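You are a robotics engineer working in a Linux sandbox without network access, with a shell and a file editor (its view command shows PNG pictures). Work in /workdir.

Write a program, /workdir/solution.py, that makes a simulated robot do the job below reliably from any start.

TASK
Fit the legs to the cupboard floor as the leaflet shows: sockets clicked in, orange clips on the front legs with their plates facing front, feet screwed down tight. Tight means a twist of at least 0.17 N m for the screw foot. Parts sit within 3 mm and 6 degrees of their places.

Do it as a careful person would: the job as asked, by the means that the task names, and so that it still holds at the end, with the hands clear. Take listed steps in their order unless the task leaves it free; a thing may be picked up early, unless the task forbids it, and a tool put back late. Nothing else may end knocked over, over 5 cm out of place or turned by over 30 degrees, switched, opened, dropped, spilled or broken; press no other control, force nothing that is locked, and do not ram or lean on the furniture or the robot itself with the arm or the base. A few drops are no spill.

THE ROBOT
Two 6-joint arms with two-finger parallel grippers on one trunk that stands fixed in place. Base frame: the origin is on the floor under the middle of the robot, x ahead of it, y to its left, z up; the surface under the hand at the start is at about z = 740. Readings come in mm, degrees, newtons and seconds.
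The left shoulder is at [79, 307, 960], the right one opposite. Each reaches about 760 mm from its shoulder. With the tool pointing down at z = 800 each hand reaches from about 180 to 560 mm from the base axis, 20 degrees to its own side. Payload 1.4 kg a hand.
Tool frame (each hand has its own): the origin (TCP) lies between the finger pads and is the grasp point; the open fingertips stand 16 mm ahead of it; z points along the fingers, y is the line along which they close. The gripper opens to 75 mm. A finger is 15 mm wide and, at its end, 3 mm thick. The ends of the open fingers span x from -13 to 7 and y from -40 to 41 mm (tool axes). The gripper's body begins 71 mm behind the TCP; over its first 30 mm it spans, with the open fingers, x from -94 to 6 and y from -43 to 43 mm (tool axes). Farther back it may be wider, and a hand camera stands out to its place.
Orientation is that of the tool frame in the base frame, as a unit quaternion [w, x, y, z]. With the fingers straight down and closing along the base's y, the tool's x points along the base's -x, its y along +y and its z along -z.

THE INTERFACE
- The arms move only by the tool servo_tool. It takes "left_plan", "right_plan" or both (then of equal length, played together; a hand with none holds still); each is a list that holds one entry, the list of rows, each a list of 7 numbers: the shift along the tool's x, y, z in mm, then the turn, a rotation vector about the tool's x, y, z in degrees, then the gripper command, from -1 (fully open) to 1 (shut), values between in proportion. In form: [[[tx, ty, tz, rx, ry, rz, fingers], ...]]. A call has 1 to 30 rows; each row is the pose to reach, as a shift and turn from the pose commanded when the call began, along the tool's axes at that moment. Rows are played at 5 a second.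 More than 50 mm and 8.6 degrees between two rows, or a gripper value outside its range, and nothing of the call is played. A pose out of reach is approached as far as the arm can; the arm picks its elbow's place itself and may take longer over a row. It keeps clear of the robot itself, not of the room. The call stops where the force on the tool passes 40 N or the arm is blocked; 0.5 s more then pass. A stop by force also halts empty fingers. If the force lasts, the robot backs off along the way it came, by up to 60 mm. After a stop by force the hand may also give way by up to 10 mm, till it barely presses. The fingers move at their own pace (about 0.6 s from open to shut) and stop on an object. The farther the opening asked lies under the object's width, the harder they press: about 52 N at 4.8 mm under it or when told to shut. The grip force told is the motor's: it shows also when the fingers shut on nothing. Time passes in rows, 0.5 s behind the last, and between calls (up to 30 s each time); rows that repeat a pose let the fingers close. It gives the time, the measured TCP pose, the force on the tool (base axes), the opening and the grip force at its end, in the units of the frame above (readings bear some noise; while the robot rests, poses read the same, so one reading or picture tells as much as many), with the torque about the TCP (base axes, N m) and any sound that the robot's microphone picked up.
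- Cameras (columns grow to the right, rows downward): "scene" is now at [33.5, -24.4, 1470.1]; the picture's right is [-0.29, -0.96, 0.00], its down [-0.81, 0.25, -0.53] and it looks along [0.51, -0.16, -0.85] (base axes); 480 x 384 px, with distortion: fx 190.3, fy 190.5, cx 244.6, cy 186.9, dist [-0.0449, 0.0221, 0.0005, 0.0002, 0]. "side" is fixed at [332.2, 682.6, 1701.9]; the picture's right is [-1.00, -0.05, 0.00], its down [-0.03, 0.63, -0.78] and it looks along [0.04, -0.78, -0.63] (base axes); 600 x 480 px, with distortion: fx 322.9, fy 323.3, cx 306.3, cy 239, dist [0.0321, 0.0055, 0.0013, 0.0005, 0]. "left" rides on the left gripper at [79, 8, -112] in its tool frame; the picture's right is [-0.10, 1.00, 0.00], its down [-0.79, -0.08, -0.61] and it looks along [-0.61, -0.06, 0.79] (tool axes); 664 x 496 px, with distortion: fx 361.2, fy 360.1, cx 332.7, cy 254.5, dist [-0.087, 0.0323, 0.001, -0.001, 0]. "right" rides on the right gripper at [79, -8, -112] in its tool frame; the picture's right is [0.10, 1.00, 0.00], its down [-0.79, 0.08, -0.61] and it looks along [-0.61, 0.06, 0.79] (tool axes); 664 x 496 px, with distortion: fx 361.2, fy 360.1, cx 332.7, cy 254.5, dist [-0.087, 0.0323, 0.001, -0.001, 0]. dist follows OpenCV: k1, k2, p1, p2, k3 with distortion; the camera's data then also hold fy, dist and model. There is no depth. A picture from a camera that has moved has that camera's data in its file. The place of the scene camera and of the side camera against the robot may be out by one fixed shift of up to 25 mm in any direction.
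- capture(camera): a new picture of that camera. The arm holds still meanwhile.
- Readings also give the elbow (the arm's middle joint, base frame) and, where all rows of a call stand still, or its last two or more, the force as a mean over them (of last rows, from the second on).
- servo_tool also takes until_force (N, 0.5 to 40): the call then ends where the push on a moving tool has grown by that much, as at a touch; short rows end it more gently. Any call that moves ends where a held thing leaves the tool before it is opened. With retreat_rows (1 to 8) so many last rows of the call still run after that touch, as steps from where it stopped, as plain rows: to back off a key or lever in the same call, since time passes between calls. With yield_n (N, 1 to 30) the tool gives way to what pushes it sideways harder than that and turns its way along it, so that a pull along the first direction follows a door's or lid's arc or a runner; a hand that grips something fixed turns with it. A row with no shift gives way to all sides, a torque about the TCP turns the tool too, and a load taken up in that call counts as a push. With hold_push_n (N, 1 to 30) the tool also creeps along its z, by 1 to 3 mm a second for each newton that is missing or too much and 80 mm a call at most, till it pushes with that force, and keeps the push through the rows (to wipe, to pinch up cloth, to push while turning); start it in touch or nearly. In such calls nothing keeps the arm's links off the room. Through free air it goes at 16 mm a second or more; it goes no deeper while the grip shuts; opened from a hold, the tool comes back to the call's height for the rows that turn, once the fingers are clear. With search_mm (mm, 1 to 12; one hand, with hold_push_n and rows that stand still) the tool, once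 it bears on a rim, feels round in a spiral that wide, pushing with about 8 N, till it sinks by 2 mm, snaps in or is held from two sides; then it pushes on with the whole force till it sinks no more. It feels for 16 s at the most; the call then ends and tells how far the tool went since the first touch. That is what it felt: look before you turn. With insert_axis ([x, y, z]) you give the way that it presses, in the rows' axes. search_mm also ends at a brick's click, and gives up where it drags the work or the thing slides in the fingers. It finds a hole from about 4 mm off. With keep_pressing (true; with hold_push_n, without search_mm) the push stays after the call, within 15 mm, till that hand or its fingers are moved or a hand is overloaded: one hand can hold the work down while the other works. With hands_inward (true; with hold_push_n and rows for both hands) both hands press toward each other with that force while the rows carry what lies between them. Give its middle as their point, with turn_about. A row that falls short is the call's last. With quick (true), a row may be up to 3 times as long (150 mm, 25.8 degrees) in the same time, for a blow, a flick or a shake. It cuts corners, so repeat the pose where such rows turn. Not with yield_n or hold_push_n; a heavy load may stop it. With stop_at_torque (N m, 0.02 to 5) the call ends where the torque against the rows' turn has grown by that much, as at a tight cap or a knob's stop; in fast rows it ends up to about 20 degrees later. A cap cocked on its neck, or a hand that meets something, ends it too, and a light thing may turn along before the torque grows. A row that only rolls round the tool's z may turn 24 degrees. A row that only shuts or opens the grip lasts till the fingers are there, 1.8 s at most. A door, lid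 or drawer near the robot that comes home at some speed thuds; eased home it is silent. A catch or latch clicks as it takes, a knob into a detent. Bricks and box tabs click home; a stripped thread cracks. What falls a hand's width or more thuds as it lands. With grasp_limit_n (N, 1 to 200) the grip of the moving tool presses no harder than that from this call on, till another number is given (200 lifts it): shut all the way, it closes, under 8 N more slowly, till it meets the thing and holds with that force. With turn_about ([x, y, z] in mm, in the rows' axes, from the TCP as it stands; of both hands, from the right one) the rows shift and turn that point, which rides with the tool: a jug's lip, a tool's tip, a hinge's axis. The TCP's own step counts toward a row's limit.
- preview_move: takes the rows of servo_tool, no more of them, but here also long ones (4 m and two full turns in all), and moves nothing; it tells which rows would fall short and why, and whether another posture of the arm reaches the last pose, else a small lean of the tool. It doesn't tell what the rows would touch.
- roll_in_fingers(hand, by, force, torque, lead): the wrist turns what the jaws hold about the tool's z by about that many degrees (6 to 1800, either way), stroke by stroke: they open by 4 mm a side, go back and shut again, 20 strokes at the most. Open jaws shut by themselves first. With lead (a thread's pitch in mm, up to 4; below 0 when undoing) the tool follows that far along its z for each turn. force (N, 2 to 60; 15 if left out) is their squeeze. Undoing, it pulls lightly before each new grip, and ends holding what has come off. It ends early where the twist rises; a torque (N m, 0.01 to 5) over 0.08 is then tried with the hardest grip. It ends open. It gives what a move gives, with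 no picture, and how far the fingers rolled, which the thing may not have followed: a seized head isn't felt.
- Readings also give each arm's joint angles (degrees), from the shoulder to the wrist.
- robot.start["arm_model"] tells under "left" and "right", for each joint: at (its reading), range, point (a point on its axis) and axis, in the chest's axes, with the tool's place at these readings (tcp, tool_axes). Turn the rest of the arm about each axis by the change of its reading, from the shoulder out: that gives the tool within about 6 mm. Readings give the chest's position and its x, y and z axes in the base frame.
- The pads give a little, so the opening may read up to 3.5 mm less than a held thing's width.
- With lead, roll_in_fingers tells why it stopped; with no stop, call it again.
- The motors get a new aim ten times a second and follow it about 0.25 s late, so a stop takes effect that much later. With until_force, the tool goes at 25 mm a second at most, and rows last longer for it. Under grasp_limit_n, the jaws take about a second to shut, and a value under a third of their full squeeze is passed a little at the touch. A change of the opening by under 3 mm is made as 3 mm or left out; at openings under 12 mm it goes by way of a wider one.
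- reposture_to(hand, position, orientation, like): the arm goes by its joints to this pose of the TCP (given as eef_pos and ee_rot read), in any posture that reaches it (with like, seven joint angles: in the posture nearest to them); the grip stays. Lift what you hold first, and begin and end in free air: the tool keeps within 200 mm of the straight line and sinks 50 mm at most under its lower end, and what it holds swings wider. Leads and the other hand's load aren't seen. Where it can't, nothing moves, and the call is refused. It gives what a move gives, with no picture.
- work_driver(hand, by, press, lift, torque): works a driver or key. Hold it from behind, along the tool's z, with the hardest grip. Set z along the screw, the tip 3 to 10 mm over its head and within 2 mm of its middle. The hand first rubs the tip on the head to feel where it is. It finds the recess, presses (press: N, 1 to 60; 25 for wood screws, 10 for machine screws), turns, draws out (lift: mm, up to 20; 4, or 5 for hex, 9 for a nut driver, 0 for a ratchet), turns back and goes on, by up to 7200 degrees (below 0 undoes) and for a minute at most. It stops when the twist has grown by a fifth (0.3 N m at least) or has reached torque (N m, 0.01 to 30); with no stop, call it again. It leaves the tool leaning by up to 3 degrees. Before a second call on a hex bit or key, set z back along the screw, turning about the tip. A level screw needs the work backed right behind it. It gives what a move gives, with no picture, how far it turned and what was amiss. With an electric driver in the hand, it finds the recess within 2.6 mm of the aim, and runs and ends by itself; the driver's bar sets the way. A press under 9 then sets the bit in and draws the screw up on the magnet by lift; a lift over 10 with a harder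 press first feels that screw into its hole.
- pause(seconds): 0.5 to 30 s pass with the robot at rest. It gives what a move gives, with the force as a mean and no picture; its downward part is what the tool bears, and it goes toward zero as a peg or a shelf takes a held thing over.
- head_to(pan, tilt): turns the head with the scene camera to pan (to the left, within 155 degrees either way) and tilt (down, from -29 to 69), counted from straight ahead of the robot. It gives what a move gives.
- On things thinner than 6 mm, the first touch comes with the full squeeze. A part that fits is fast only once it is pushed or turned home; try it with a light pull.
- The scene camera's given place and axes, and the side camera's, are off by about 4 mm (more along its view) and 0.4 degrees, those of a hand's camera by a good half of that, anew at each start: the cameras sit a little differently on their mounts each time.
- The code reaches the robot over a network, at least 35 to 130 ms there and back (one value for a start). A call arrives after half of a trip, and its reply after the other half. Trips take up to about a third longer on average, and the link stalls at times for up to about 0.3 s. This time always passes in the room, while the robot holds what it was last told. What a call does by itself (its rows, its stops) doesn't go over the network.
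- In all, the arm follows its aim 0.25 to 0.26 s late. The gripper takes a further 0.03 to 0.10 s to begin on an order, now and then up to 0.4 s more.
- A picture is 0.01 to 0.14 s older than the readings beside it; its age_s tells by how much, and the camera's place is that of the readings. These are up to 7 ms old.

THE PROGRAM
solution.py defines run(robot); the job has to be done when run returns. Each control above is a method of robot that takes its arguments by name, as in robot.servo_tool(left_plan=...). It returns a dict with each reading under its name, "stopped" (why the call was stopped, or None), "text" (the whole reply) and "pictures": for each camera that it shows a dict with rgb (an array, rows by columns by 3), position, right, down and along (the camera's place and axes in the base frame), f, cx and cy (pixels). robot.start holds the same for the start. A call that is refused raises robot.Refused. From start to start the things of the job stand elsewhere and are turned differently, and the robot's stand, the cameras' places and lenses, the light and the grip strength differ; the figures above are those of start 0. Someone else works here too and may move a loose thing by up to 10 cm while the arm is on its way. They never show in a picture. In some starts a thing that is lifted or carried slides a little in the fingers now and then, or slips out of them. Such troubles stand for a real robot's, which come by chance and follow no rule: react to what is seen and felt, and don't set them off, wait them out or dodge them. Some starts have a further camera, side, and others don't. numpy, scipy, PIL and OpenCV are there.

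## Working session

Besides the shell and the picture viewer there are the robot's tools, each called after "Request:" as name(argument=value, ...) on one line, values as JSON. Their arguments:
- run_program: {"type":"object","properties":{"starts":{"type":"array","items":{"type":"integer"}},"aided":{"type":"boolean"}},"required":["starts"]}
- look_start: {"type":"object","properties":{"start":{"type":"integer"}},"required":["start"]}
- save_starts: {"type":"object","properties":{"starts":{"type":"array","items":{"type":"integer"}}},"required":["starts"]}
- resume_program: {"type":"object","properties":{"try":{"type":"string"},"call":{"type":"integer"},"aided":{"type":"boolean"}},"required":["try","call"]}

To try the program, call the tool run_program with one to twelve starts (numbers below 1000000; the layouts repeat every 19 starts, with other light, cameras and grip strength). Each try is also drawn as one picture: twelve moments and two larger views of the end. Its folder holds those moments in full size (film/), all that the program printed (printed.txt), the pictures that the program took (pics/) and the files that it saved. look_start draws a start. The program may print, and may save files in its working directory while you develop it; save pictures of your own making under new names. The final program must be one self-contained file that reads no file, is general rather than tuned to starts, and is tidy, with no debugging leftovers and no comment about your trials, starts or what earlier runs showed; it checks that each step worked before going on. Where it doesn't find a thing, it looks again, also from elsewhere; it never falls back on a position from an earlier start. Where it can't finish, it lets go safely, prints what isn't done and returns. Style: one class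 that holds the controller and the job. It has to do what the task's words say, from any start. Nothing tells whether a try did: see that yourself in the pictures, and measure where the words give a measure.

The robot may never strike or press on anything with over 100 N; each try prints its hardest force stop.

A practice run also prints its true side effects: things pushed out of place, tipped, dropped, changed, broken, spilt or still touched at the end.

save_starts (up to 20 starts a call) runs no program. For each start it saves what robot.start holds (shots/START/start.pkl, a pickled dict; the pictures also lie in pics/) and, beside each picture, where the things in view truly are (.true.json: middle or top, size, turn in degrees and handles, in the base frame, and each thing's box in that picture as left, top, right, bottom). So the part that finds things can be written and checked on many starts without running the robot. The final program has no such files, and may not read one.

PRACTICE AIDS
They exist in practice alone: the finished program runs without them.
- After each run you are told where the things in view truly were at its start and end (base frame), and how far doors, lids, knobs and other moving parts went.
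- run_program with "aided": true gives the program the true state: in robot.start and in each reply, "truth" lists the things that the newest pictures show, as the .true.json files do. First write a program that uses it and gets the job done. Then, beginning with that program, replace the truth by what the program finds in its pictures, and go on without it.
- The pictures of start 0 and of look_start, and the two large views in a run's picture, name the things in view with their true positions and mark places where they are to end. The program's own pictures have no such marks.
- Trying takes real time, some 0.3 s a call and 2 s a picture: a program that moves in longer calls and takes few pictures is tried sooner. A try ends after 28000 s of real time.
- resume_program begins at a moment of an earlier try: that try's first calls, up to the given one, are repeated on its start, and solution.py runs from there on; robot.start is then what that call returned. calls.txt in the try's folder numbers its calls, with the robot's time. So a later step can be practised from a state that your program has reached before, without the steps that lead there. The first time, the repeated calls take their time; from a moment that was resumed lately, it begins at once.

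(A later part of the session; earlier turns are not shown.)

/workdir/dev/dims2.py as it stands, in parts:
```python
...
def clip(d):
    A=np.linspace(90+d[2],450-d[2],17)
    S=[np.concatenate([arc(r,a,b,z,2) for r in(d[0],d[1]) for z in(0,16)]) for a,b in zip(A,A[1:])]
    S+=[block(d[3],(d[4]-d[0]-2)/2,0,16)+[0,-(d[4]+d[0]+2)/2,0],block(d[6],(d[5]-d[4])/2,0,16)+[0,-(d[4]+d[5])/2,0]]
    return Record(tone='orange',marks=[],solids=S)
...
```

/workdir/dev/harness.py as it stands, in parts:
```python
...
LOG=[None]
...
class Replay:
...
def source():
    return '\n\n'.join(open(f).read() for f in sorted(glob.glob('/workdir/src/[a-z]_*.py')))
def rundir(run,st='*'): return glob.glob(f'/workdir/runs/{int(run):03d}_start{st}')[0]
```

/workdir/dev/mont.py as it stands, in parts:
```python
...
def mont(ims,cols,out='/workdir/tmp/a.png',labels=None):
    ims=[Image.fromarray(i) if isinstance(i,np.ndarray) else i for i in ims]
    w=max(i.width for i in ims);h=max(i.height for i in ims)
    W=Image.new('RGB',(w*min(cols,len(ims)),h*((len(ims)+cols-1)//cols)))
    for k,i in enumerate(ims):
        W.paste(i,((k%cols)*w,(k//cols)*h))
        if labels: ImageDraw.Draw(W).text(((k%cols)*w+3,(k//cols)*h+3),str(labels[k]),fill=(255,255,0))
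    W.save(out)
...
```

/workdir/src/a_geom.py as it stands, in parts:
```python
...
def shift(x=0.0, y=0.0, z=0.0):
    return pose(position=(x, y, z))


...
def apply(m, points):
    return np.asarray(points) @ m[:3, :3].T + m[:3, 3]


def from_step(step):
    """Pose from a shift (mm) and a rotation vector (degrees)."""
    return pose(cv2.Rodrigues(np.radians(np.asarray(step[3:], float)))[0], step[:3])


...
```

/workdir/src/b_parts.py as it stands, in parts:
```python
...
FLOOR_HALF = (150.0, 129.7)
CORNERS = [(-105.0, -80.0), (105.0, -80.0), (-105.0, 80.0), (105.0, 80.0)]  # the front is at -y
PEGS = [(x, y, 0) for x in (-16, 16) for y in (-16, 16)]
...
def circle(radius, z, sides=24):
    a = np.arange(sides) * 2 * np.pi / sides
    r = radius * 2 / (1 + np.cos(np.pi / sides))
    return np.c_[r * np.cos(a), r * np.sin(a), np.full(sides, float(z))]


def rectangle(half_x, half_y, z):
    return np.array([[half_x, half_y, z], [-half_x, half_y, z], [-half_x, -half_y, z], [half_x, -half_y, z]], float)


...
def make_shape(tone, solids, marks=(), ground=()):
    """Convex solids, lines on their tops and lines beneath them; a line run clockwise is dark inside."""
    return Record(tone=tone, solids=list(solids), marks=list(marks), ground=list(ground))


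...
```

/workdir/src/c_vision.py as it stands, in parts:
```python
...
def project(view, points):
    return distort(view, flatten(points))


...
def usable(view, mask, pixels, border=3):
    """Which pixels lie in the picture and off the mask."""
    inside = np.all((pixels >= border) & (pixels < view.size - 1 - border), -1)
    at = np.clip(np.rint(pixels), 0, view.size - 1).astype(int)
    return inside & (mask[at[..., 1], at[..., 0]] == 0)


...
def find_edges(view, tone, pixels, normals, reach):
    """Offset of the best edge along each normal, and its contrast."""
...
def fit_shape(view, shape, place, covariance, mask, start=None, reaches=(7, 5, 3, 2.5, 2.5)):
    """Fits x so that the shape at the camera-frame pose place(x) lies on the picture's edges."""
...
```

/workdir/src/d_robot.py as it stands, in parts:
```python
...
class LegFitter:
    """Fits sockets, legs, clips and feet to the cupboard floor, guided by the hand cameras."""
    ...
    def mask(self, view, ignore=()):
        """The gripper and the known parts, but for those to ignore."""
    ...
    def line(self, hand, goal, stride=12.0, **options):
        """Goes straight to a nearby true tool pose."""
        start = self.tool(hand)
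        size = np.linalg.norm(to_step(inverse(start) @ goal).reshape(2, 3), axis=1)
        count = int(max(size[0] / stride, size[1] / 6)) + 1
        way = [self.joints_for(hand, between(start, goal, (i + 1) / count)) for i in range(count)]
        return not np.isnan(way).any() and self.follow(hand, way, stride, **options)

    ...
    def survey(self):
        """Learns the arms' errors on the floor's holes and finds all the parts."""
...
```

```bash
cd /workdir; cat src/d_robot.py
```

```text
# ---------------------------------------------------------------- the controller

# What is learnt about each arm: joint offsets, base shift and lean, camera mount, joint flex, joint play.
OFFSET, BASE, MOUNT, FLEX, PLAY = slice(0, 6), slice(6, 11), slice(11, 17), slice(17, 21), slice(21, 27)
ARM_STATE = {"left": slice(0, 27), "right": slice(27, 54)}
FLOOR_STATE = slice(54, 57)
ARM_MEAN = np.r_[np.zeros(17), 0.04, 0.03, 0.65, 1.0, np.zeros(6)]
PLAY_SPREAD = 0.12
ARM_SPREAD = np.r_[1, 1, 1, 2.5, 2.5, 2.5, 7, 7, 5, 0.3, 0.4, 3, 2.5, 3, 0.3, 0.3, 0.3,
                   0.02, 0.05, 0.2, 0.3, [PLAY_SPREAD] * 6]
HEADINGS = np.arange(-180, 180, 7.5)
PITCHES = np.arange(-10, 56, 5.0)
LEANS = np.array([[tool_pose((0, 0, 0), h, p) @ shift(*-PAD) for p in PITCHES] for h in HEADINGS])


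class LegFitter:
    """Fits sockets, legs, clips and feet to the cupboard floor, guided by the hand cameras."""

    def __init__(self, robot):
        self.robot = robot
        self.now = dict(robot.start)
        self.mount = {}
        for hand in SIDE:
            picture = robot.start["pictures"][hand]
            axes = Rotation.from_matrix(np.c_[picture["right"], picture["down"], picture["along"]])
            self.mount[hand] = inverse(self.reading(hand)) @ pose(axes.as_matrix(), picture["position"])
        self.state = np.r_[ARM_MEAN, ARM_MEAN, 0, 0, 0]
        self.spread = np.diag(np.r_[ARM_SPREAD, ARM_SPREAD, 15, 15, 4] ** 2)
        self.looked_at = {hand: self.joints(hand) for hand in SIDE}
        self.fingers = {hand: -1.0 for hand in SIDE}
        self.held = {hand: None for hand in SIDE}
        self.parts = []
        self.floor_known = False
        self.leaflet = None

    # ------------------------------------------------------------ where the hands truly are

    def reading(self, hand):
        w, x, y, z = self.now[hand + "_ee_rot"]
        return pose(Rotation.from_quat([x, y, z, w]).as_matrix(), self.now[hand + "_eef_pos"])

    def joints(self, hand):
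        joints = arm_joints(hand, self.reading(hand))
        return np.delete(self.now[hand + "_joint angles"], 2) if np.isnan(joints).any() else joints

    def opening(self, hand):
        return self.now[hand + "_gripper_width"]

    def arm_errors(self, hand, joints, state):
        """What the joints truly stand at beyond their readings, and the true place of the arm's base."""
        own = state[ARM_STATE[hand]]
        flex = np.r_[0, own[FLEX], 0] * gravity_torques(hand, arm_frames(hand, joints))
        play = own[PLAY] * np.exp(-np.abs(joints - self.looked_at[hand]) / 3)
        foot = shift(60, -300 * SIDE[hand], 960)
        return own[OFFSET] + flex + play, foot @ from_step(np.r_[own[BASE], 0]) @ inverse(foot)

    def tool(self, hand, joints=None, state=None):
        joints = self.joints(hand) if joints is None else joints
        errors, base = self.arm_errors(hand, joints, self.state if state is None else state)
        return base @ arm_frames(hand, joints + errors)[-1]

    def joints_for(self, hand, tool):
        """The joint readings at which the tool truly has this pose."""
        joints = arm_joints(hand, tool)
        for _ in range(2):
            errors, base = self.arm_errors(hand, np.nan_to_num(joints, nan=45), self.state)
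            joints = arm_joints(hand, inverse(base) @ tool) - errors
        return joints

    def room(self, hand, tools):
        """Roughly how many degrees the joints have left at true tool poses."""
        errors, base = self.arm_errors(hand, np.array([0.0, 40, 70, 50, 90, 0]), self.state)
        joints = arm_joints(hand, inverse(base) @ tools)
        stretch = joints[..., 2] - JOINT_LOW[2]
        joints = joints - errors
        room = np.minimum(np.minimum(joints - JOINT_LOW, JOINT_HIGH - joints).min(-1), stretch)
        return np.nan_to_num(room, nan=-90)

    def camera_mount(self, hand, state):
        return from_step(state[ARM_STATE[hand]][MOUNT]) @ self.mount[hand]

    def floor(self, state=None):
        x, y, yaw = (self.state if state is None else state)[FLOOR_STATE]
        return upright(x, y, FLOOR_TOP, yaw)

    def seat(self, name, corner):
        return self.floor() @ shift(*CORNERS[corner], KINDS[name].seat)

    def pose_of(self, part):
        return part.pose if part.corner is None else self.seat(part.name, part.corner) @ part.pose

    def ground_height(self, places):
        local = (np.asarray(places)[..., :2] - self.floor()[:2, 3]) @ self.floor()[:2, :2]
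        return np.where(np.all(np.abs(local) < FLOOR_HALF, -1), FLOOR_TOP, TABLE)

    def loose(self, name=None):
        return [p for p in self.parts if p.corner is None and name in (None, p.name) and not self.in_hand(p)]

    def in_hand(self, part):
        return any(part is held for held in self.held.values())

    def fitted(self, name, corner):
        return next((p for p in self.parts if p.name == name and p.corner == corner), None)

    # ------------------------------------------------------------ looking

    def photograph(self, hand):
        view = make_view(self.robot.capture(camera=hand)["pictures"][hand])
        view.hand, view.joints, view.opening = hand, self.joints(hand), self.opening(hand)
        view.ground_height = self.ground_height
        self.forget_play(view)
        self.aim(view)
        return view

    def forget_play(self, view):
        """The play in a joint is new once the joint has moved."""
        kept = np.ones(len(self.state))
        kept[ARM_STATE[view.hand]][PLAY] = np.exp(-np.abs(view.joints - self.looked_at[view.hand]) / 3)
        self.state *= kept
        self.spread = self.spread * np.outer(kept, kept) + np.diag((1 - kept ** 2) * PLAY_SPREAD ** 2)
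        self.looked_at[view.hand] = view.joints

    def aim(self, view):
        """Sets a view's camera pose and gripper mask from what is known now."""
        mount = self.camera_mount(view.hand, self.state)
        view.camera = self.tool(view.hand, view.joints) @ mount
        view.from_world, view.from_tool = inverse(view.camera), inverse(mount)
        view.gripper = paint(view, view.gripper * 0, gripper_solids(view.opening), view.from_tool, 3)

    def mask(self, view, ignore=()):
        """The gripper and the known parts, but for those to ignore."""
        mask = view.gripper.copy()
        for part in self.parts:
            if not any(part is other for other in ignore):
                solids = KINDS[part.name].shape.solids + KINDS[part.name].extras
                if part is self.held[view.hand]:
                    paint(view, mask, solids, view.from_tool @ part.grasp, 4)
                elif not self.in_hand(part):
                    paint(view, mask, solids, view.from_world @ self.pose_of(part), 3)
        return mask

    def measure(self, view, shape, predict, mask, reaches, slide=0):
        """Fits a shape whose camera-frame pose is predict(state); gives the fit and what it teaches."""
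        expected = predict(self.state)
        slopes = np.stack([to_step(inverse(expected) @ predict(self.state + d)) if np.any(d * self.spread.diagonal())
                           else np.zeros(6) for d in 1e-3 * np.eye(len(self.state))], 1) / 1e-3
        covariance = slopes @ self.spread @ slopes.T + np.diag([0.01] * 3 + [0.0004] * 3)
        start = to_step(inverse(expected) @ slide_shape(view, shape, expected, mask, slide)[1]) if slide else None
        fit = fit_shape(view, shape, lambda x: expected @ from_step(x), covariance, mask, start, reaches)
        gain = self.spread @ slopes.T @ np.linalg.inv(covariance)
        fit.surprise = np.sqrt(fit.x @ np.linalg.solve(covariance, fit.x))
        fit.state = self.state + gain @ fit.x
        fit.spread = self.spread - gain @ (covariance - fit.covariance) @ gain.T
        return fit

    def learn(self, view, fit):
        self.state, self.spread = fit.state, (fit.spread + fit.spread.T) / 2
        self.aim(view)

    def see_fingers(self, view):
        """Learns how the camera sits on the gripper from the open fingers."""
        mask = view.gripper * 0
        mask[290:] = 1
        fit = self.measure(view, make_shape("dark", finger_solids(view.opening)),
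                           lambda state: inverse(self.camera_mount(view.hand, state)), mask, (9, 6, 4, 3, 2.5), 22)
        if fit.support > 0.7:
            self.learn(view, fit)
        return fit.support > 0.7

    def floor_shape(self):
        """The floor with its free holes and the black parts fitted so far, which are also returned."""
        shape, shown = make_shape("dark", [], [], [rectangle(*FLOOR_HALF, 0)]), []
        for corner, (x, y) in enumerate(CORNERS):
            socket, leg = self.fitted("socket", corner), self.fitted("leg", corner)
            if socket is None:
                shape.ground += [circle(4.3, 0, 12)[::-1] + peg + [x, y, 0] for peg in PEGS]
            for part in filter(None, (socket, leg)):
                kind = KINDS[part.name]
                placed = shift(x, y, kind.seat) @ part.pose
                shape.solids += [apply(placed, solid) for solid in kind.shape.solids]
                shape.marks += [apply(placed, mark) for mark in kind.shape.marks if leg is None]
                shown.append(part)
        return shape, shown

    def fit_floor(self, view, reaches):
        shape, shown = self.floor_shape()
        return self.measure(view, shape, lambda state: inverse(
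            self.tool(view.hand, view.joints, state) @ self.camera_mount(view.hand, state)) @ self.floor(state),
            self.mask(view, shown), reaches)

    def loosen_floor(self, mm, degrees):
        self.spread[FLOOR_STATE, FLOOR_STATE] += np.diag([mm, mm, degrees]) ** 2

    def see_floor(self, view):
        """Corrects the arm and the floor from a view. True if the floor was seen where it is held to be."""
        fit = self.fit_floor(view, (7, 5, 3, 2.5))
        if fit.support < 0.7 or fit.surprise > 4.5:
            before = self.spread.copy()
            self.loosen_floor(4, 1.5)
            fit = max(fit, self.fit_floor(view, (22, 16, 11, 7, 5, 3, 2.5)), key=lambda f: f.support)
            self.spread = before
        if fit.support < 0.6 or fit.count < 60:
            return False
        self.learn(view, fit)
        return True

    def search_floor(self, view):
        """Looks for the floor anywhere in a view."""
        before = self.state.copy(), self.spread.copy()
        if self.floor_known:
            x, y, yaw = self.state[FLOOR_STATE]
            span = np.arange(-130, 131, 10.0)
            grid = x + span, y + span, yaw + np.arange(-40, 41, 5.0)
        else:
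            grid = np.arange(260, 600, 12.0), np.arange(-260, 260, 12.0), np.arange(-180, 0, 6.0)
        fits = []
        for place in sheet_candidates([view], rectangle(*FLOOR_HALF, 0), shift(z=FLOOR_TOP), *grid, 5):
            self.state[FLOOR_STATE] = place
            self.loosen_floor(15, 4)
            fits.append(self.fit_floor(view, (24, 18, 13, 9, 7, 5, 3, 2.5)))
            self.state, self.spread = before[0].copy(), before[1].copy()
        best = max(fits, key=lambda f: f.support * min(f.count, 250), default=None)
        if best is None or best.support < 0.72 or best.count < 120:
            return False
        self.learn(view, best)
        self.floor_known = True
        return True

    def front_evidence(self, view):
        """How much darker the floor is where the word FRONT should be than at the opposite edge."""
        ink = []
        for side in (-1, 1):
            spots = box(np.arange(-40, 41, 2), side * np.arange(68, 112, 2), [0])
            pixels = project(view, apply(view.from_world @ self.floor(), spots))
            grey = sample(view.grey, pixels[usable(view, view.gripper, pixels)])
            if len(grey) < 0.6 * len(spots):
                ink.append(0.07)
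            else:
                ink.append(min(np.mean(grey < 0.7 * np.percentile(grey, 80)), 0.14))
        return ink[0] - ink[1]

    def locate(self, view, name, guess, mask, reach, any_yaw=True):
        """Fits a part that stands near the guessed pose."""
        kind = KINDS[name]
        yaws = np.arange(0, kind.period, 15.0) if any_yaw and kind.period else [0.0]
        slid = [slide_shape(view, kind.shape, view.from_world @ guess @ upright(0, 0, 0, yaw), mask, reach)
                for yaw in yaws]
        fits = []
        for _, to_camera in sorted(slid, key=lambda s: -s[0])[:3]:
            found = view.camera @ to_camera
            middle, eye = apply(found, [0, 0, kind.height / 2]), view.camera[:3, 3]
            x, y, _ = eye + (middle - eye) * (guess[2, 3] + kind.height / 2 - eye[2]) / (middle[2] - eye[2])
            base = view.from_world @ upright(x, y, guess[2, 3], yaw_of(found))
            spread = [8, 8, 1.0, 0.3, 0.3, 15 if kind.period else 0.01]
            fits.append(fit_shape(view, kind.shape, lambda s: base @ from_step(s), np.diag(spread) ** 2, mask))
        fit = max(fits, key=lambda f: f.support)
        found = view.camera @ fit.to_camera
        fit.pose = upright(*found[:3, 3], yaw_of(found))
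        fit.share = fit.count / max(len(outline(view, kind.shape, fit.to_camera, mask * 0)[0]), 1)
        return fit

    def find_parts(self, views, name, number, xs, ys):
        """Adds up to so many parts of a kind that the views show and that are not known yet."""
        kind, found = KINDS[name], []
        for spot in part_candidates(views, kind, xs, ys, number + 6):
            others = [p for p in self.parts if not self.in_hand(p)]
            if any(np.hypot(*(self.pose_of(p) [:2, 3] - spot[:2])) < 25 for p in others):
                continue
            sights = []
            for view in views:
                pixels = project(view, apply(view.from_world, np.concatenate(kind.shape.solids) + spot))
                if usable(view, view.gripper, pixels).mean() > 0.85:
                    sights.append((np.linalg.norm(view.camera[:3, 3] - spot), view))
            fits = [self.locate(view, name, upright(*spot), view.gripper, 8)
                    for _, view in sorted(sights, key=lambda s: s[0])[:3]]
            fits = [f for f in fits if f.count >= 20 and np.hypot(*(f.pose[:2, 3] - spot[:2])) < 15]
            if fits:
                best = max(fits, key=lambda f: f.support)
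                found.append((np.mean([best.support] + [f.support for f in fits]), best.pose))
        added = []
        for support, place in sorted(found, key=lambda f: -f[0]):
            apart = all(np.hypot(*(p.pose - place)[:2, 3]) > 30 for p in added)
            if support > 0.62 and apart and len(added) < number:
                added.append(Record(name=name, pose=upright(*place[:2, 3], self.ground_height(place[:2, 3]), yaw_of(place)),
                                    corner=None, grasp=None, failures=0, support=support))
        self.parts += added
        return added

    def find_leaflet(self, views):
        x, y, _ = self.state[FLOOR_STATE]
        ring = rectangle(148, LEAFLET_HALF, 0) + [148, 0, 0]
        frame = pose(turn(1, LEAFLET_LEAN - 90), (0, 0, TABLE))
        found = sheet_candidates(views, ring, frame, x + np.arange(130, 400, 10.0), y + np.arange(-200, 201, 14.0),
                                 np.arange(-20, 21, 4.0), 1)
        self.leaflet = upright(*found[0][:2], TABLE, found[0][2]) if found else None

    # ------------------------------------------------------------ keeping clear

    def clearance(self, points, ignore=(), ground=True):
        """Distance from sets of world points (..., n, 3) to the nearest known obstacle."""
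        def to_box(local, low, high):
            gaps = np.maximum(low - local, local - high)
            return np.linalg.norm(np.maximum(gaps, 0), axis=-1) + np.minimum(gaps.max(-1), 0)

        gaps = [to_box(points, np.array([-200, -470, 812]), np.array([164, 470, 884])) - 4]
        if ground:
            gaps.append(points[..., 2] - TABLE)
            gaps.append(to_box(apply(inverse(self.floor()), points), -np.r_[FLOOR_HALF, 30], np.r_[FLOOR_HALF, 0]))
        if self.leaflet is not None:
            local = apply(inverse(self.leaflet @ pose(turn(1, LEAFLET_LEAN))), points)
            gaps.append(to_box(local, np.array([0, -LEAFLET_HALF, 0]), np.array([150, LEAFLET_HALF, 300])) - 6)
        for part in self.parts:
            if self.in_hand(part) or any(part is other for other in ignore):
                continue
            x, y, z = self.pose_of(part)[:3, 3]
            distance = np.hypot(points[..., 0] - x, points[..., 1] - y)
            for radius, top in KINDS[part.name].tiers:
                across, over = distance - radius, points[..., 2] - z - top
                gaps.append(np.hypot(np.maximum(across, 0), np.maximum(over, 0)) + np.minimum(np.maximum(across, over), 0))
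        return np.min([g.min(-1) for g in gaps], 0)

    def load_points(self, hand):
        """Points over the hand and what it holds, in the tool's frame."""
        points, part = gripper_points(max(self.opening(hand), 37.5 * (1 - self.fingers[hand]))), self.held[hand]
        if part is not None:
            kind = KINDS[part.name]
            rings = [circle(radius, z, 10) for radius, top in kind.tiers for z in (0, top / 2, top)]
            points = np.r_[points, apply(part.grasp, np.concatenate(rings))]
        return points

    def raised(self, hand, tool, height):
        """Joints for the tool lifted to a height, drawn in or leant as far as the arm needs for that."""
        outward = tool[:2, 3] - [60, -300 * SIDE[hand]]
        outward /= np.linalg.norm(outward)
        options = []
        for back, lean in sorted(itertools.product(range(0, 200, 20), range(0, 41, 5)), key=lambda o: o[0] + 4 * o[1]):
            leant = from_step([0, 0, 0, outward[1] * lean, -outward[0] * lean, 0])[:3, :3] @ tool[:3, :3]
            options.append(pose(leant, np.r_[tool[:2, 3] - back * outward, max(height, tool[2, 3])]))
        good = np.flatnonzero(self.room(hand, np.array(options)) > 3)
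        return self.joints_for(hand, options[good[0]]) if len(good) else None

    def route(self, hand, goal):
        """Joint readings along a clear way to the goal, or None."""
        start, first, last = self.tool(hand), self.joints(hand), self.joints_for(hand, goal)
        if np.isnan(last).any():
            return None
        points, best = self.load_points(hand), (-np.inf, None)
        ends = self.clearance(np.array([apply(start, points), apply(goal, points)]))
        for height in [0] + list(range(800, 1001, 25)):
            if 0 < height < min(start[2, 3], goal[2, 3]) + 10:
                continue
            stops = [first] + [self.raised(hand, end, height) for end in (start, goal) if end[2, 3] < height] + [last]
            if any(stop is None or np.isnan(stop).any() for stop in stops):
                continue
            way = [first]
            for a, b in zip(stops, stops[1:]):
                length = np.linalg.norm((arm_frames(hand, a)[-1] - arm_frames(hand, b)[-1])[:3, 3])
                way += list(np.linspace(a, b, int(max(length / 12, np.abs(b - a).max() / 3)) + 2)[1:])
            placed = np.array([apply(self.tool(hand, joints), points) for joints in way])
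            moved = [np.linalg.norm(placed - placed[i], axis=-1).min(-1) for i in (0, -1)]
            needed = np.minimum(18, np.minimum(ends[0] - 2 + 0.15 * moved[0], ends[1] - 2 + 0.15 * moved[1]))
            spare = (self.clearance(placed) - needed).min()
            if spare > 0:
                return way
            best = max(best, (spare, way), key=lambda option: option[0])
        return best[1] if best[0] > -8 else None

    # ------------------------------------------------------------ moving

    def servo(self, hand, steps, **options):
        rows = [[float(v) for v in step] + [self.fingers[hand]] for step in steps]
        reply = self.robot.servo_tool(**{hand + "_plan": [rows]}, **options)
        self.now.update(reply)
        return reply

    def follow(self, hand, way, stride=32.0, **options):
        """Plays a fine list of joint readings in rows of at most stride mm. False if it was stopped."""
        poses, rows = [self.reading(hand)] + [arm_frames(hand, joints)[-1] for joints in way], []
        last = poses[0]
        for here, following in zip(poses[1:], poses[2:] + [None]):
            step = None if following is None else to_step(inverse(last) @ following)
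            if step is None or np.linalg.norm(step[:3]) > stride or np.linalg.norm(step[3:]) > 8:
                pieces = int(np.max(np.linalg.norm(to_step(inverse(last) @ here).reshape(2, 3), axis=1) / [45, 8])) + 1
                rows += [between(last, here, (i + 1) / pieces) for i in range(pieces)]
                last = here
        origin = poses[0]
        while rows:
            count = 1
            while count < min(len(rows), 30) and np.linalg.norm(to_step(inverse(origin) @ rows[count])[3:]) < 60:
                count += 1
            if self.servo(hand, [to_step(inverse(origin) @ row) for row in rows[:count]], **options)["stopped"]:
                return False
            origin, rows = rows[count - 1], rows[count:]
        return True

    def travel(self, hand, goal):
        """Goes to a true tool pose clear of everything known, the other arm out of the way."""
        for _ in range(2):
            way = self.route(hand, goal)
            if way is None:
                return False
            self.follow(hand, way)
            miss = to_step(inverse(goal) @ self.tool(hand))
            if np.linalg.norm(miss[:3]) < 8 and np.linalg.norm(miss[3:]) < 4:
                return True
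        return False

    def line(self, hand, goal, stride=12.0, **options):
        """Goes straight to a nearby true tool pose."""
        start = self.tool(hand)
        size = np.linalg.norm(to_step(inverse(start) @ goal).reshape(2, 3), axis=1)
        count = int(max(size[0] / stride, size[1] / 6)) + 1
        way = [self.joints_for(hand, between(start, goal, (i + 1) / count)) for i in range(count)]
        return not np.isnan(way).any() and self.follow(hand, way, stride, **options)

    def settle(self, hand, goal, point=PAD, mm=0.7, degrees=0.7, tries=6):
        """Goes to a nearby pose and corrects for the joints' friction, judged at a tool point."""
        for _ in range(tries):
            self.line(hand, goal)
            here = self.tool(hand)
            miss = (apply(goal, point) - apply(here, point)) * [1, 1, 0.5]
            if np.linalg.norm(miss) < mm and np.linalg.norm(to_step(inverse(goal) @ here)[3:]) < degrees:
                return True
        return np.linalg.norm(miss) < 4 * mm

    def set_fingers(self, hand, opening, **options):
        self.fingers[hand] = float(np.clip(1 - opening / 37.5, -1, 1))
        return self.servo(hand, [np.zeros(6)], **options)

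    def park(self, hand):
        goal = tool_pose((270, -400 * SIDE[hand], 970), -25 * SIDE[hand], 0)
        return np.linalg.norm((goal - self.tool(hand))[:3, 3]) < 20 or self.travel(hand, goal)

    def take_turn(self, hand):
        """Sends the other arm out of this one's way."""
        return self.park("left" if hand == "right" else "right")

    # ------------------------------------------------------------ the survey

    def look_from(self, hand, position, heading, pitch):
        """A view from a pose given as for the right hand; the left takes its mirror image."""
        x, y, z = position
        goal = tool_pose((x, y * SIDE[hand], z), heading * SIDE[hand], pitch)
        joints = self.raised(hand, goal, z)
        if joints is not None:
            self.travel(hand, self.tool(hand, joints))
        return self.photograph(hand)

    def survey(self):
        """Learns the arms' errors on the floor's holes and finds all the parts."""
        views, front = [], 0.0
        for hand in SIDE:
            self.park(hand)
        for hand in SIDE:
            self.take_turn(hand)
            fingers_seen = learnt = False
            for position, heading, pitch in FLOOR_VIEWS + BENCH_VIEWS:
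                view = self.look_from(hand, position, heading, pitch)
                fingers_seen = fingers_seen or self.see_fingers(view)
                if learnt and self.see_floor(view) or not learnt and self.search_floor(view):
                    learnt = True
                    front += self.front_evidence(view)
                views.append(view)
        if not self.floor_known:
            return False
        if front < 0:
            self.state[FLOOR_STATE.stop - 1] += 180
        for view in views:
            self.aim(view)
        self.find_leaflet(views)
        for name in ("leg", "socket", "clip", "foot"):
            self.find_parts(views, name, KINDS[name].count, *BENCH_GRID)
        return True


FLOOR_VIEWS = [((330, -110, 1000), 25, 5), ((320, -60, 960), 75, 5), ((340, -130, 950), -15, 15), ((430, -80, 940), 20, 30)]
BENCH_VIEWS = [((470, -260, 950), 5, 25), ((320, -330, 990), 0, 0), ((270, -330, 980), -75, 0), ((260, -270, 980), 80, 0)]
BENCH_GRID = np.arange(165, 760, 4.0), np.arange(-500, 520, 4.0)
```

```bash
cd /workdir; cat dev/mk.sh dev/instr.py dev/harness.py dev/x1.py dev/mont.py dev/dims.py; ls runs
```

```text
#!/bin/bash
# build a development solution.py from the sources and an experiment file
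cd /workdir
{ echo "import sys; sys.path.insert(0,'/workdir/dev')"; echo "from harness import *"; for f in src/[a-z]_*.py; do cat $f; echo; echo; done; cat dev/instr.py; cat $1; } > solution.py
python3 -m py_compile solution.py
# logging of the perception steps (development only)
def _wrap(name,after):
    f=getattr(LegFitter,name)
    def g(self,*a,**k):
        t=time.process_time(); r=f(self,*a,**k); after(self,r,time.process_time()-t,*a,**k); return r
    setattr(LegFitter,name,g)
_wrap('measure',lambda s,r,t,view,shape,*a,**k: log(f'   measure p{s.robot.pics} {view.hand[0]} sup {r.support:.2f} n {r.count} surprise {r.surprise:.1f}',r.x,f'{t:.1f}s'))
_wrap('find_parts',lambda s,r,t,views,name,*a: log('found',name,[(p.pose[:2,3].round().tolist(),round(yaw_of(p.pose)),round(float(p.support),2)) for p in r],f'{t:.1f}s'))
_wrap('find_leaflet',lambda s,r,t,*a: log('leaflet',None if s.leaflet is None else (apply(s.leaflet,[96,0,0]),yaw_of(s.leaflet)-90),[(x['centre'],x['yaw']) for x in s.robot.truth or [] if 'legs leaflet' in x['name']],f'{t:.1f}s'))
_wrap('travel',lambda s,r,t,hand,goal: r or log('TRAVEL FAILED',hand,goal[:3,3],s.tool(hand)[:3,3]))
_wrap('survey',lambda s,r,t: log('survey',r,'floor',s.state[FLOOR_STATE],'\n',s.state[:21],'\n',s.state[27:48],f'{t:.1f}s'))
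# development wrapper: logs calls, records replies, replays them offline
import os,sys,pickle,glob,time,traceback
import numpy as np
from PIL import Image
np.set_printoptions(precision=1,suppress=True,linewidth=200)
LOG=[None]
def log(*a):
    if LOG[0] is None: LOG[0]=open('log.txt','a',buffering=1)
    print(*a,file=LOG[0])
def strip(o):
    o=dict(o); o['pictures']={k:{a:b for a,b in p.items() if a!='rgb'} for k,p in o.get('pictures',{}).items()}; return o
STD=('clock','left_','right_','chest','head','right joints','left joints')
class Rec:
    def __init__(s,r):
        s.r=r; s.start=r.start; s.Refused=r.Refused; s.n=0; s.truth=r.start.get('truth'); s.f=open('calls.pkl','wb'); s.pics=0
        pickle.dump(('start',{},dict(r.start)),s.f)
    def __getattr__(s,name):
        def call(**k):
            try: o=getattr(s.r,name)(**k)
            except s.Refused as e:
                log('REFUSED',name,e); pickle.dump((name,k,str(e)),s.f); s.f.flush(); raise
            s.n+=1; s.truth=o.get('truth',s.truth); pickle.dump((name,k,strip(o)),s.f); s.f.flush(); note(s,name,k,o); return o
        return call
def note(s,name,k,o):
    if name=='capture': s.pics+=1; return
    extra=[l for l in o['text'].split('\n') if not l.startswith(STD) and not l.startswith('truth')]
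    opts={a:(np.round(b,2).tolist() if isinstance(b,(list,float)) else b) for a,b in k.items() if not a.endswith('plan')}
    if extra or opts or o['stopped']:
        h='left' if 'left_plan' in k or k.get('hand')=='left' else 'right'
        log(f'  #{s.n} t={o.get("clock")}',name[:5],h[0],opts,'F',o.get(h+'_contact_force'),'Tz',o.get(h+'_ft_torque',[0]*3)[2],'w',o.get(h+'_gripper_width'),o.get(h+'_grasp_force'),'|',' '.join(extra)[:300])
class Replay:
    class Refused(Exception): pass
    class End(BaseException): pass
    def __init__(s,d,upto=10**9):
        s.f=open(d+'/calls.pkl','rb'); s.start=pickle.load(s.f)[2]; s.n=0; s.truth=s.start.get('truth'); s.upto=upto
        s.files=sorted((p for p in glob.glob(d+'/pics/*.png') if int(os.path.basename(p).split('_')[0])>0),key=lambda p:int(os.path.basename(p).split('_')[0])); s.pics=0
    def __getattr__(s,name):
        def call(**k):
            while True:
                try: n,k0,o=pickle.load(s.f)
                except EOFError: raise s.End()
                if not isinstance(o,str): s.n+=1
                if s.n>s.upto: raise s.End()
                if n==name: break
                print('replay diverged at',s.n,n,name); raise s.End()
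            if isinstance(o,str): raise s.Refused(o)
            for c in o['pictures']: o['pictures'][c]['rgb']=np.array(Image.open(s.files[s.pics]).convert('RGB'))
            s.truth=o.get('truth',s.truth); note(s,name,k,o); return o
        return call
def source():
    return '\n\n'.join(open(f).read() for f in sorted(glob.glob('/workdir/src/[a-z]_*.py')))
def rundir(run,st='*'): return glob.glob(f'/workdir/runs/{int(run):03d}_start{st}')[0]
def run(robot):
    f=LegFitter(Rec(robot)); f.survey()
import sys,pickle,glob,numpy as np
from PIL import Image,ImageDraw
def mont(ims,cols,out='/workdir/tmp/a.png',labels=None):
    ims=[Image.fromarray(i) if isinstance(i,np.ndarray) else i for i in ims]
    w=max(i.width for i in ims);h=max(i.height for i in ims)
    W=Image.new('RGB',(w*min(cols,len(ims)),h*((len(ims)+cols-1)//cols)))
    for k,i in enumerate(ims):
        W.paste(i,((k%cols)*w,(k//cols)*h))
        if labels: ImageDraw.Draw(W).text(((k%cols)*w+3,(k//cols)*h+3),str(labels[k]),fill=(255,255,0))
    W.save(out)
def load(run,n,st="*"):
    d=glob.glob(f'/workdir/runs/{int(run):03d}_start{st}')[0]
    return pickle.load(open(f'{d}/snaps/{n:03d}.pkl','rb'))
def gam(a,g=0.55): return (255*(a/255.)**g).astype(np.uint8)
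import sys; sys.path.insert(0,'/workdir/dev')
from mont import *
for f in ['src/a_geom.py','dev/shapes0.py','src/c_vision.py']: exec(open('/workdir/'+f).read())
from v0 import camR
np.set_printoptions(precision=2,suppress=True,linewidth=200)
def leg(d): return Record(tone='dark',marks=[],solids=[block(d[0],d[0],0,d[1]),turned((d[2],d[1]),(d[2],d[3]),(14,d[3]+2)),turned((d[4],d[3]),(d[4],d[5]-1),(d[4]-1,d[5])),turned((d[6],d[7]),(d[6],d[8])),turned((d[9],d[5]),(d[9],90),(d[10],92))])
def sock(d): return Record(tone='dark',marks=[rectangle(d[5],d[5],35)[::-1]],solids=[block(d[0],d[0],d[1],d[2]),turned((d[3],d[2]),(d[3],35))]+[turned((d[4]-1,0),(d[4],1),(d[4],d[1]))+[a,b,0] for a in(-16,16) for b in(-16,16)])
def foot(d): return Record(tone='white',marks=[],solids=[turned((d[0]-d[2],d[1]),(d[0],d[1]+d[2]),(d[0],32-d[2]),(d[0]-d[2],32))])
def draw(view,fit,sc=4,pad=10):
    lo=np.maximum(fit.pixels.min(0).astype(int)-pad,0);hi=fit.pixels.max(0).astype(int)+pad
    a=view.rgb[lo[1]:hi[1],lo[0]:hi[0]];a=np.clip((a/np.percentile(a,97))**0.6*235,0,255).astype(np.uint8)
    a=cv2.resize(a,None,fx=sc,fy=sc,interpolation=cv2.INTER_CUBIC)
    for p,n,o in zip(fit.pixels,fit.normals,fit.on_edge):
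        q=((p-lo+.5)*sc-.5);cv2.line(a,tuple(q.astype(int)),tuple((q+n*3).astype(int)),(0,255,0) if o else (255,0,0),1)
    return a[::-1,::-1].copy()
def coarse(view,shape,M,r=30):
    _,px,n=outline(view,shape,M,view.gripper);best=(-9,)
    for du in range(-r,r+1,2):
        for dv in range(-r,r+1,2):
            s=np.clip(edge_steps(view,shape.tone,px+[du,dv],n,np.zeros(1)),-.1,.15).mean()
            if s>best[0]: best=(s,du,dv)
    return shift(*(np.array(best[1:])/view.focal*M[2,3]),0)@M
def measure(mk,d0,sig,L):
    from scipy.optimize import least_squares
    V=[];d=np.array(d0,float)
    for r,n,P in L:
        pic=load(r,n)['pic'];view=make_view(pic);M=inverse(pose(camR(pic),pic['position']))@upright(*P)
        V.append([view,coarse(view,mk(d),M)])
    for it in range(6):
        S=[]
        for v in V:
            M=v[1];f=fit_shape(v[0],mk(d),lambda x:M@from_step(x),np.diag([10,10,10,3,3,5.])**2,v[0].gripper);v[1]=f.to_camera;S.append(f)
        def res(x):
            out=[(x[:len(d)]-d0)/sig]
            for k,(v,f) in enumerate(zip(V,S)):
                M=v[1]@from_step(x[len(d)+6*k:len(d)+6*k+6]);_,px,n=outline(v[0],mk(x[:len(d)]),M,v[0].gripper,0.5)
                T=f.pixels+f.misses[:,None]*f.normals;T=T[f.on_edge|(abs(f.misses)<2)]
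                j=np.linalg.norm(T[:,None]-px[None],axis=2).argmin(1);out.append(((T-px[j])*n[j]).sum(1)/.4);out.append(x[len(d)+6*k+3:len(d)+6*k+6]/2)
            return np.concatenate(out)
        x=np.r_[d,np.zeros(6*len(V))];r0=res(x);J=np.stack([(res(x+e*.15)-res(x-e*.15))/.3 for e in np.eye(len(x))],1);w=1/(1+r0**2/2);w[:len(d)]=1
        dx=-np.linalg.solve(J.T@(w[:,None]*J),J.T@(w*r0));d=d+dx[:len(d)]
        for k,v in enumerate(V): v[1]=v[1]@from_step(dx[len(d)+6*k:len(d)+6*k+6])
    print(d,[round(f.support,2) for f in S])
    return [draw(v[0],f,3) for v,f in zip(V,S)]
if __name__=='__main__':
    a=measure(leg,[10,20,16,24,14,72,17.5,33,37,11.7,10.5],np.array([1,2,1,2,1,2,.05,2,2,1,1]),[(4,n,(527,-314,740,-83)) for n in(3,4,5)])
    b=measure(sock,[26,10,15,19,4,10.5],np.array([.05,2,2,1,1,1]),[(4,8,(528,154,740,-62)),(4,10,(528,154,740,-62)),(4,9,(443,153,740,-84))])
    c=measure(foot,[25,23,1],np.array([.05,2,1]),[(4,n,(550,260,740,0)) for n in(7,8,10)])
    mont(a+b+c,5)
002_start13
003_start13
004_start13
005_start14
005_start5
005_start7
006_start13
007_start13
008_start13
```

```bash
cd /workdir; cat runs/008_start13/log.txt | cut -c1-200 | head -50; ls runs/008_start13/pics | head -50; cat > dev/off.py <<'EOF'
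# offline helpers
import sys; sys.path.insert(0,'/workdir/dev')
from harness import *
import harness
from mont import mont,gam
harness.LOG[0]=sys.stdout
exec(source())
def overlay(view,fit,sc=1,crop=False,pad=12,mask=None):
    lo=np.zeros(2,int);hi=view.size
    if crop and hasattr(fit,'pixels'): lo=np.maximum(fit.pixels.min(0).astype(int)-pad,0);hi=fit.pixels.max(0).astype(int)+pad
    a=view.rgb[lo[1]:hi[1],lo[0]:hi[0]];a=np.clip((a/np.percentile(a,99))**0.7*235,0,255).astype(np.uint8)
    a=cv2.resize(a,None,fx=sc,fy=sc,interpolation=cv2.INTER_CUBIC)
    if mask is not None:
        m=cv2.resize(mask[lo[1]:hi[1],lo[0]:hi[0]],None,fx=sc,fy=sc,interpolation=cv2.INTER_NEAREST)
        cs,_=cv2.findContours(m,cv2.RETR_LIST,cv2.CHAIN_APPROX_NONE); cv2.drawContours(a,cs,-1,(0,200,255),1)
    if hasattr(fit,'pixels'):
      for p,n,o in zip(fit.pixels,fit.normals,fit.on_edge):
        q=((p-lo+.5)*sc-.5);cv2.line(a,tuple(np.rint(q).astype(int)),tuple(np.rint(q+n*(1+sc*.5)).astype(int)),(0,255,0) if o else (255,0,0),1)
    return a[::-1,::-1].copy()
EOF
cat > tmp/t1.py <<'EOF'
exec(open('/workdir/dev/off.py').read())
exec(open('/workdir/dev/instr.py').read())
ims=[]
old=LegFitter.learn
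def learn(s,view,fit):
    ims.append(overlay(view,fit,mask=view.gripper)); old(s,view,fit)
LegFitter.learn=learn
f=LegFitter(Replay(rundir(8)))
try: f.survey()
except Replay.End: pass
mont(ims[1:5],2)
EOF
python3 tmp/t1.py > /dev/null
```

```text
   measure p1 r sup 0.88 n 149 surprise 1.0 [ 0.1  0.3  0.5 -0.1  0.3 -0. ] 0.0s
   measure p1 r sup 0.74 n 434 surprise 1.3 [-7.7 -7.3 -1.6  0.6 -1.8 -1.7] 0.0s
   measure p1 r sup 0.42 n 428 surprise 4.4 [ 6.9  1.2 14.6 -4.6 -1.6 -1.8] 0.0s
   measure p1 r sup 0.37 n 408 surprise 1.4 [ 0.4  2.3  8.4  1.6  0.5 -1.7] 0.0s
   measure p1 r sup 0.43 n 423 surprise 5.6 [13.8  2.4 23.6  8.2  1.6 -2.5] 0.0s
   measure p1 r sup 0.32 n 428 surprise 4.3 [-10.3  -6.2   9.    0.7  -7.3  -1.8] 0.0s
   measure p2 r sup 0.84 n 354 surprise 2.3 [-3.3 -1.7 -0.  -0.1  0.3  0.3] 0.0s
   measure p3 r sup 0.70 n 428 surprise 1.3 [ 1.   1.3  0.  -0.   0.  -0.2] 0.0s
   measure p3 r sup 0.76 n 433 surprise 1.5 [ 1.   5.5 -0.1 -0.1  0.  -0.2] 0.0s
   measure p4 r sup 0.83 n 330 surprise 4.6 [-2.  -7.2 -0.4 -0.7  0.2  0.4] 0.0s
   measure p4 r sup 0.82 n 330 surprise 2.0 [-2.9 -7.8 -0.7 -0.3 -0.   0.2] 0.0s
   measure p5 r sup 0.74 n 246 surprise 3.6 [ 2.7 -5.9 -3.7 -0.7 -0.3  0.1] 0.0s
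   measure p6 r sup 0.81 n 307 surprise 4.8 [ 0.1 -5.2 -0.1 -0.1 -0.1 -0.2] 0.0s
   measure p6 r sup 0.80 n 307 surprise 1.9 [ 0.1 -5.1 -0.2  0.1 -0.2 -0.3] 0.0s
   measure p7 r sup 0.99 n 95 surprise 1.5 [ 0.3  2.5  1.6  0.3  0.  -0.2] 0.0s
   measure p8 r sup 0.76 n 245 surprise 1.9 [-1.5 -1.9  0.3 -0.1  0.1  0.2] 0.0s
   measure p9 l sup 0.91 n 134 surprise 1.5 [-0.5 -1.3 -3.7  0.   0.2  0.1] 0.0s
   measure p9 l sup 0.79 n 341 surprise 2.0 [-12.3  -7.4  10.    1.2  -2.1  -2.4] 0.0s
   measure p9 l sup 0.47 n 373 surprise 1.6 [-7.9  0.9  8.8  0.8 -2.1 -2.5] 0.0s
   measure p9 l sup 0.45 n 315 surprise 2.9 [-23.   -4.6   2.4   2.4   4.2  -1.6] 0.0s
   measure p9 l sup 0.42 n 306 surprise 2.0 [-18.2  -6.   12.1   1.1  -1.8  -2.4] 0.0s
   measure p9 l sup 0.44 n 292 surprise 5.2 [ -3.2  -7.5 -17.9  -9.5  -4.5  -0. ] 0.0s
   measure p10 l sup 0.77 n 399 surprise 3.1 [ 1.5 -7.2  1.6 -0.1 -0.4 -0.2] 0.0s
   measure p11 l sup 0.74 n 269 surprise 6.3 [-1.9  6.6 -3.8 -0.3  0.3  0.3] 0.0s
   measure p11 l sup 0.75 n 269 surprise 3.5 [-1.9  7.1 -3.6 -0.6  0.1  0.3] 0.0s
   measure p12 l sup 0.83 n 335 surprise 4.5 [ 2.2 -7.8  0.  -0.7 -0.4 -0.5] 0.0s
   measure p13 l sup 0.72 n 226 surprise 3.4 [-5.7 -2.2 -5.5 -0.2  0.6 -0. ] 0.0s
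   measure p14 l sup 0.77 n 216 surprise 1.7 [ 2.1 -3.5 -1.1 -0.2 -0.1 -0.2] 0.0s
   measure p15 l sup 0.00 n 0 surprise 0.0 [0. 0. 0. 0. 0. 0.] 0.0s
   measure p15 l sup 0.00 n 0 surprise 0.0 [0. 0. 0. 0. 0. 0.] 0.0s
   measure p16 l sup 0.70 n 83 surprise 2.4 [ 3.  -2.   1.8 -0.1 -0.3 -0.2] 0.0s
   measure p16 l sup 0.81 n 84 surprise 2.7 [ 0.9 -5.7  4.1  0.4 -0.2  0.2] 0.0s
leaflet (array([749.9,  -6.8, 740. ]), np.float64(-98.0)) [] 0.5s
found leg [([525.0, -309.0], 10, 0.97), ([355.0, -283.0], -3, 0.94), ([233.0, -155.0], 34, 0.84)] 1.6s
found socket [([349.0, 172.0], 81, 0.95), ([442.0, 154.0], 7, 0.87), ([528.0, 156.0], 28, 0.82), ([239.0, 160.0], 49, 0.82)] 1.1s
found clip [([428.0, -296.0], -127, 0.88), ([274.0, -308.0], -55, 0.76)] 2.1s
found foot [([545.0, 265.0], 0, 1.0), ([437.0, 264.0], 0, 0.97), ([247.0, 254.0], 0, 0.94), ([360.0, 266.0], 0, 0.92)] 0.9s
survey True floor [424.8 -73.4 -91.6] 
 [-0.5  0.1  0.5  1.8  0.5 -2.8  4.1 -3.6 -0.6  0.3 -0.9  0.5  1.5  3.7  0.3 -0.1  0.3  0.   0.   0.5  0.9] 
 [-0.2 -0.   1.2 -1.2 -2.  -0.3 -2.4  1.3  2.5  0.2 -0.8 -0.  -0.4 -0.5 -0.  -0.2 -0.1  0.   0.   0.5  1. ] 8.1s
000_left.json
000_left.png
000_right.json
000_right.png
000_scene.json
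000_scene.png
000_side.json
000_side.png
005_right.json
005_right.png
007_right.json
007_right.png
011_right.json
011_right.png
013_right.json
013_right.png
015_right.json
015_right.png
018_right.json
018_right.png
021_right.json
021_right.png
026_right.json
026_right.png
032_left.json
032_left.png
034_left.json
034_left.png
038_left.json
038_left.png
040_left.json
040_left.png
042_left.json
042_left.png
045_left.json
045_left.png
048_left.json
048_left.png
053_left.json
053_left.png
```

View /workdir/tmp/a.png

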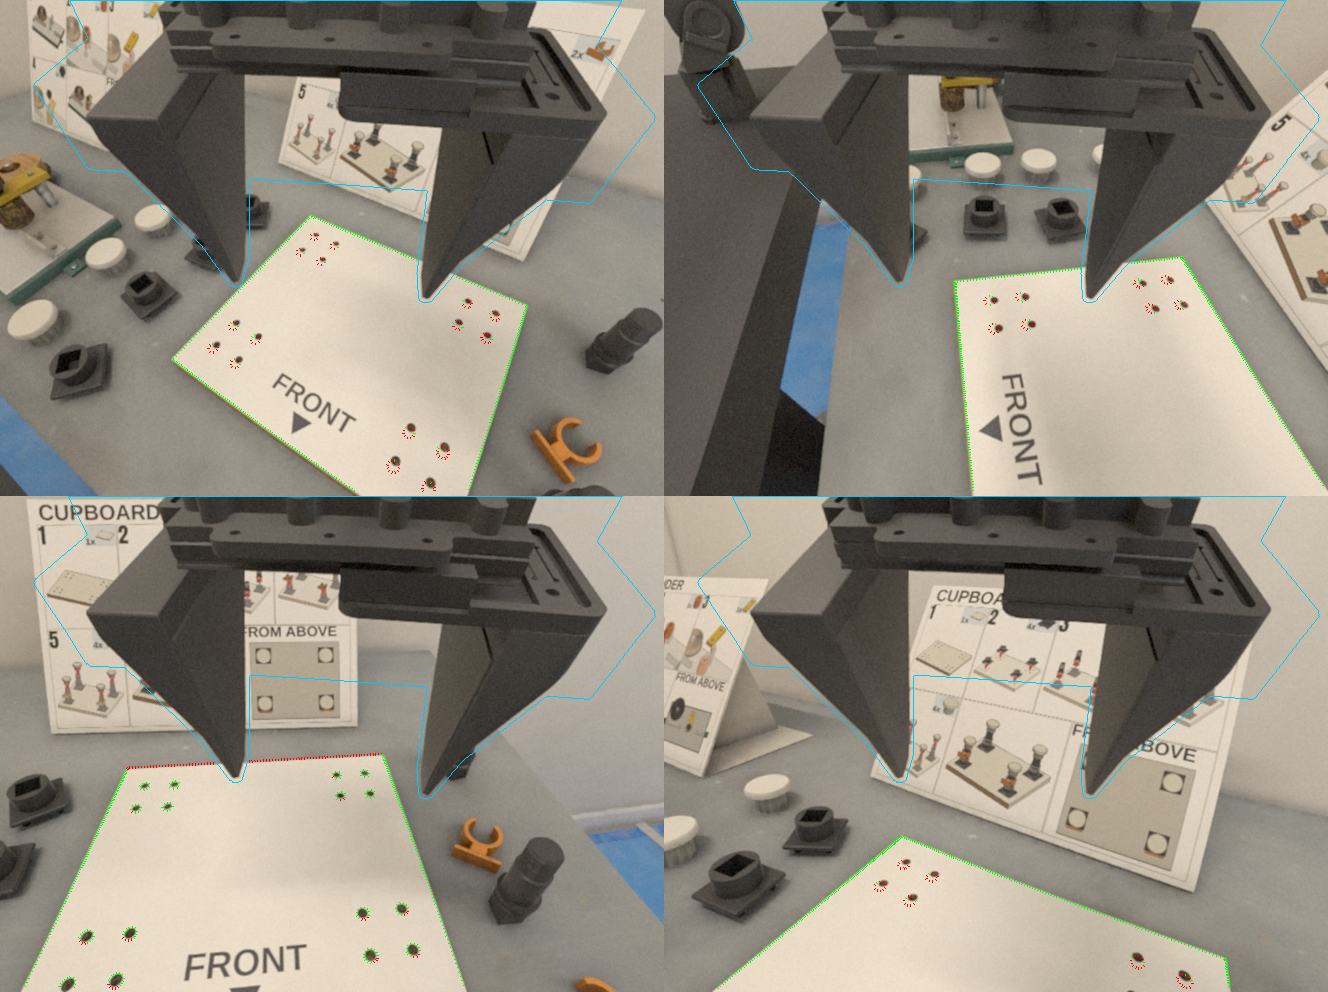

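```bash
cd /workdir; cat > tmp/t2.py <<'EOF'
exec(open('/workdir/dev/off.py').read())
np.set_printoptions(precision=2)
views=[]
old=LegFitter.learn
def learn(s,view,fit):
    if fit.count>250 and fit.to_camera[2,3]>100: views.append((view,fit.to_camera))
    old(s,view,fit)
LegFitter.learn=learn
f=LegFitter(Replay(rundir(8)))
try: f.survey()
except Replay.End: pass
for view,M in views:
    holes=make_shape('dark',[],[],[circle(4.3,0,12)[::-1]+p+[x,y,0] for x,y in CORNERS for p in PEGS])
    best=max((fit_shape(view,holes,lambda x:M@shift(0,dy)@from_step(x),np.diag([5,5,5,2,2,2.])**2,view.gripper) for dy in(0,3,5,7)),key=lambda f:f.support)
    M2=best.to_camera
    out=[]
    for k in range(4):
        R=rectangle(*FLOOR_HALF,0)+[0,-5,0]
        a,b=R[k],R[(k+1)%4]; pts=a+(b-a)*np.linspace(.1,.9,30)[:,None]; n3=np.cross(b-a,[0,0,1]);n3/=np.linalg.norm(n3)
        px=project(view,apply(M2,pts));ok=usable(view,view.gripper,px,8)
        if ok.sum()<5: out.append(np.nan);continue
        pts,px=pts[ok],px[ok];d=project(view,apply(M2,pts+n3))-px;t=project(view,apply(M2,pts+(b-a)*.001))-px;n=np.c_[t[:,1],-t[:,0]];n/=np.linalg.norm(n,axis=1,keepdims=True)
        sc=(d*n).sum(1); n=-n*np.sign(sc)[:,None]
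        o,c=find_edges(view,'dark',px,n,7);out.append(np.median(-o/abs(sc)))
    print(round(best.support,2),best.count,np.array(out),np.mean(best.misses[best.on_edge]).round(2))
EOF
python3 tmp/t2.py
```

```text
0.95 136 [0.64 0.46 0.29 0.58] -0.53
0.93 68 [-0.45  1.41 -0.18   nan] -0.5
0.9 167 [ 0.88 -0.14   nan  0.64] -0.46
1.0 64 [ 1.51 -1.18   nan   nan] -0.47
0.96 75 [ 1.32 -0.1   0.25  0.5 ] -0.47
0.76 88 [1.36 1.15 0.65 1.43] -0.45
0.72 104 [ 1.65  0.43  0.17 -0.04] -0.45
0.81 100 [0.9 1.2 nan nan] -0.49
0.78 69 [ 1.95  0.58   nan -1.05] -0.36
```

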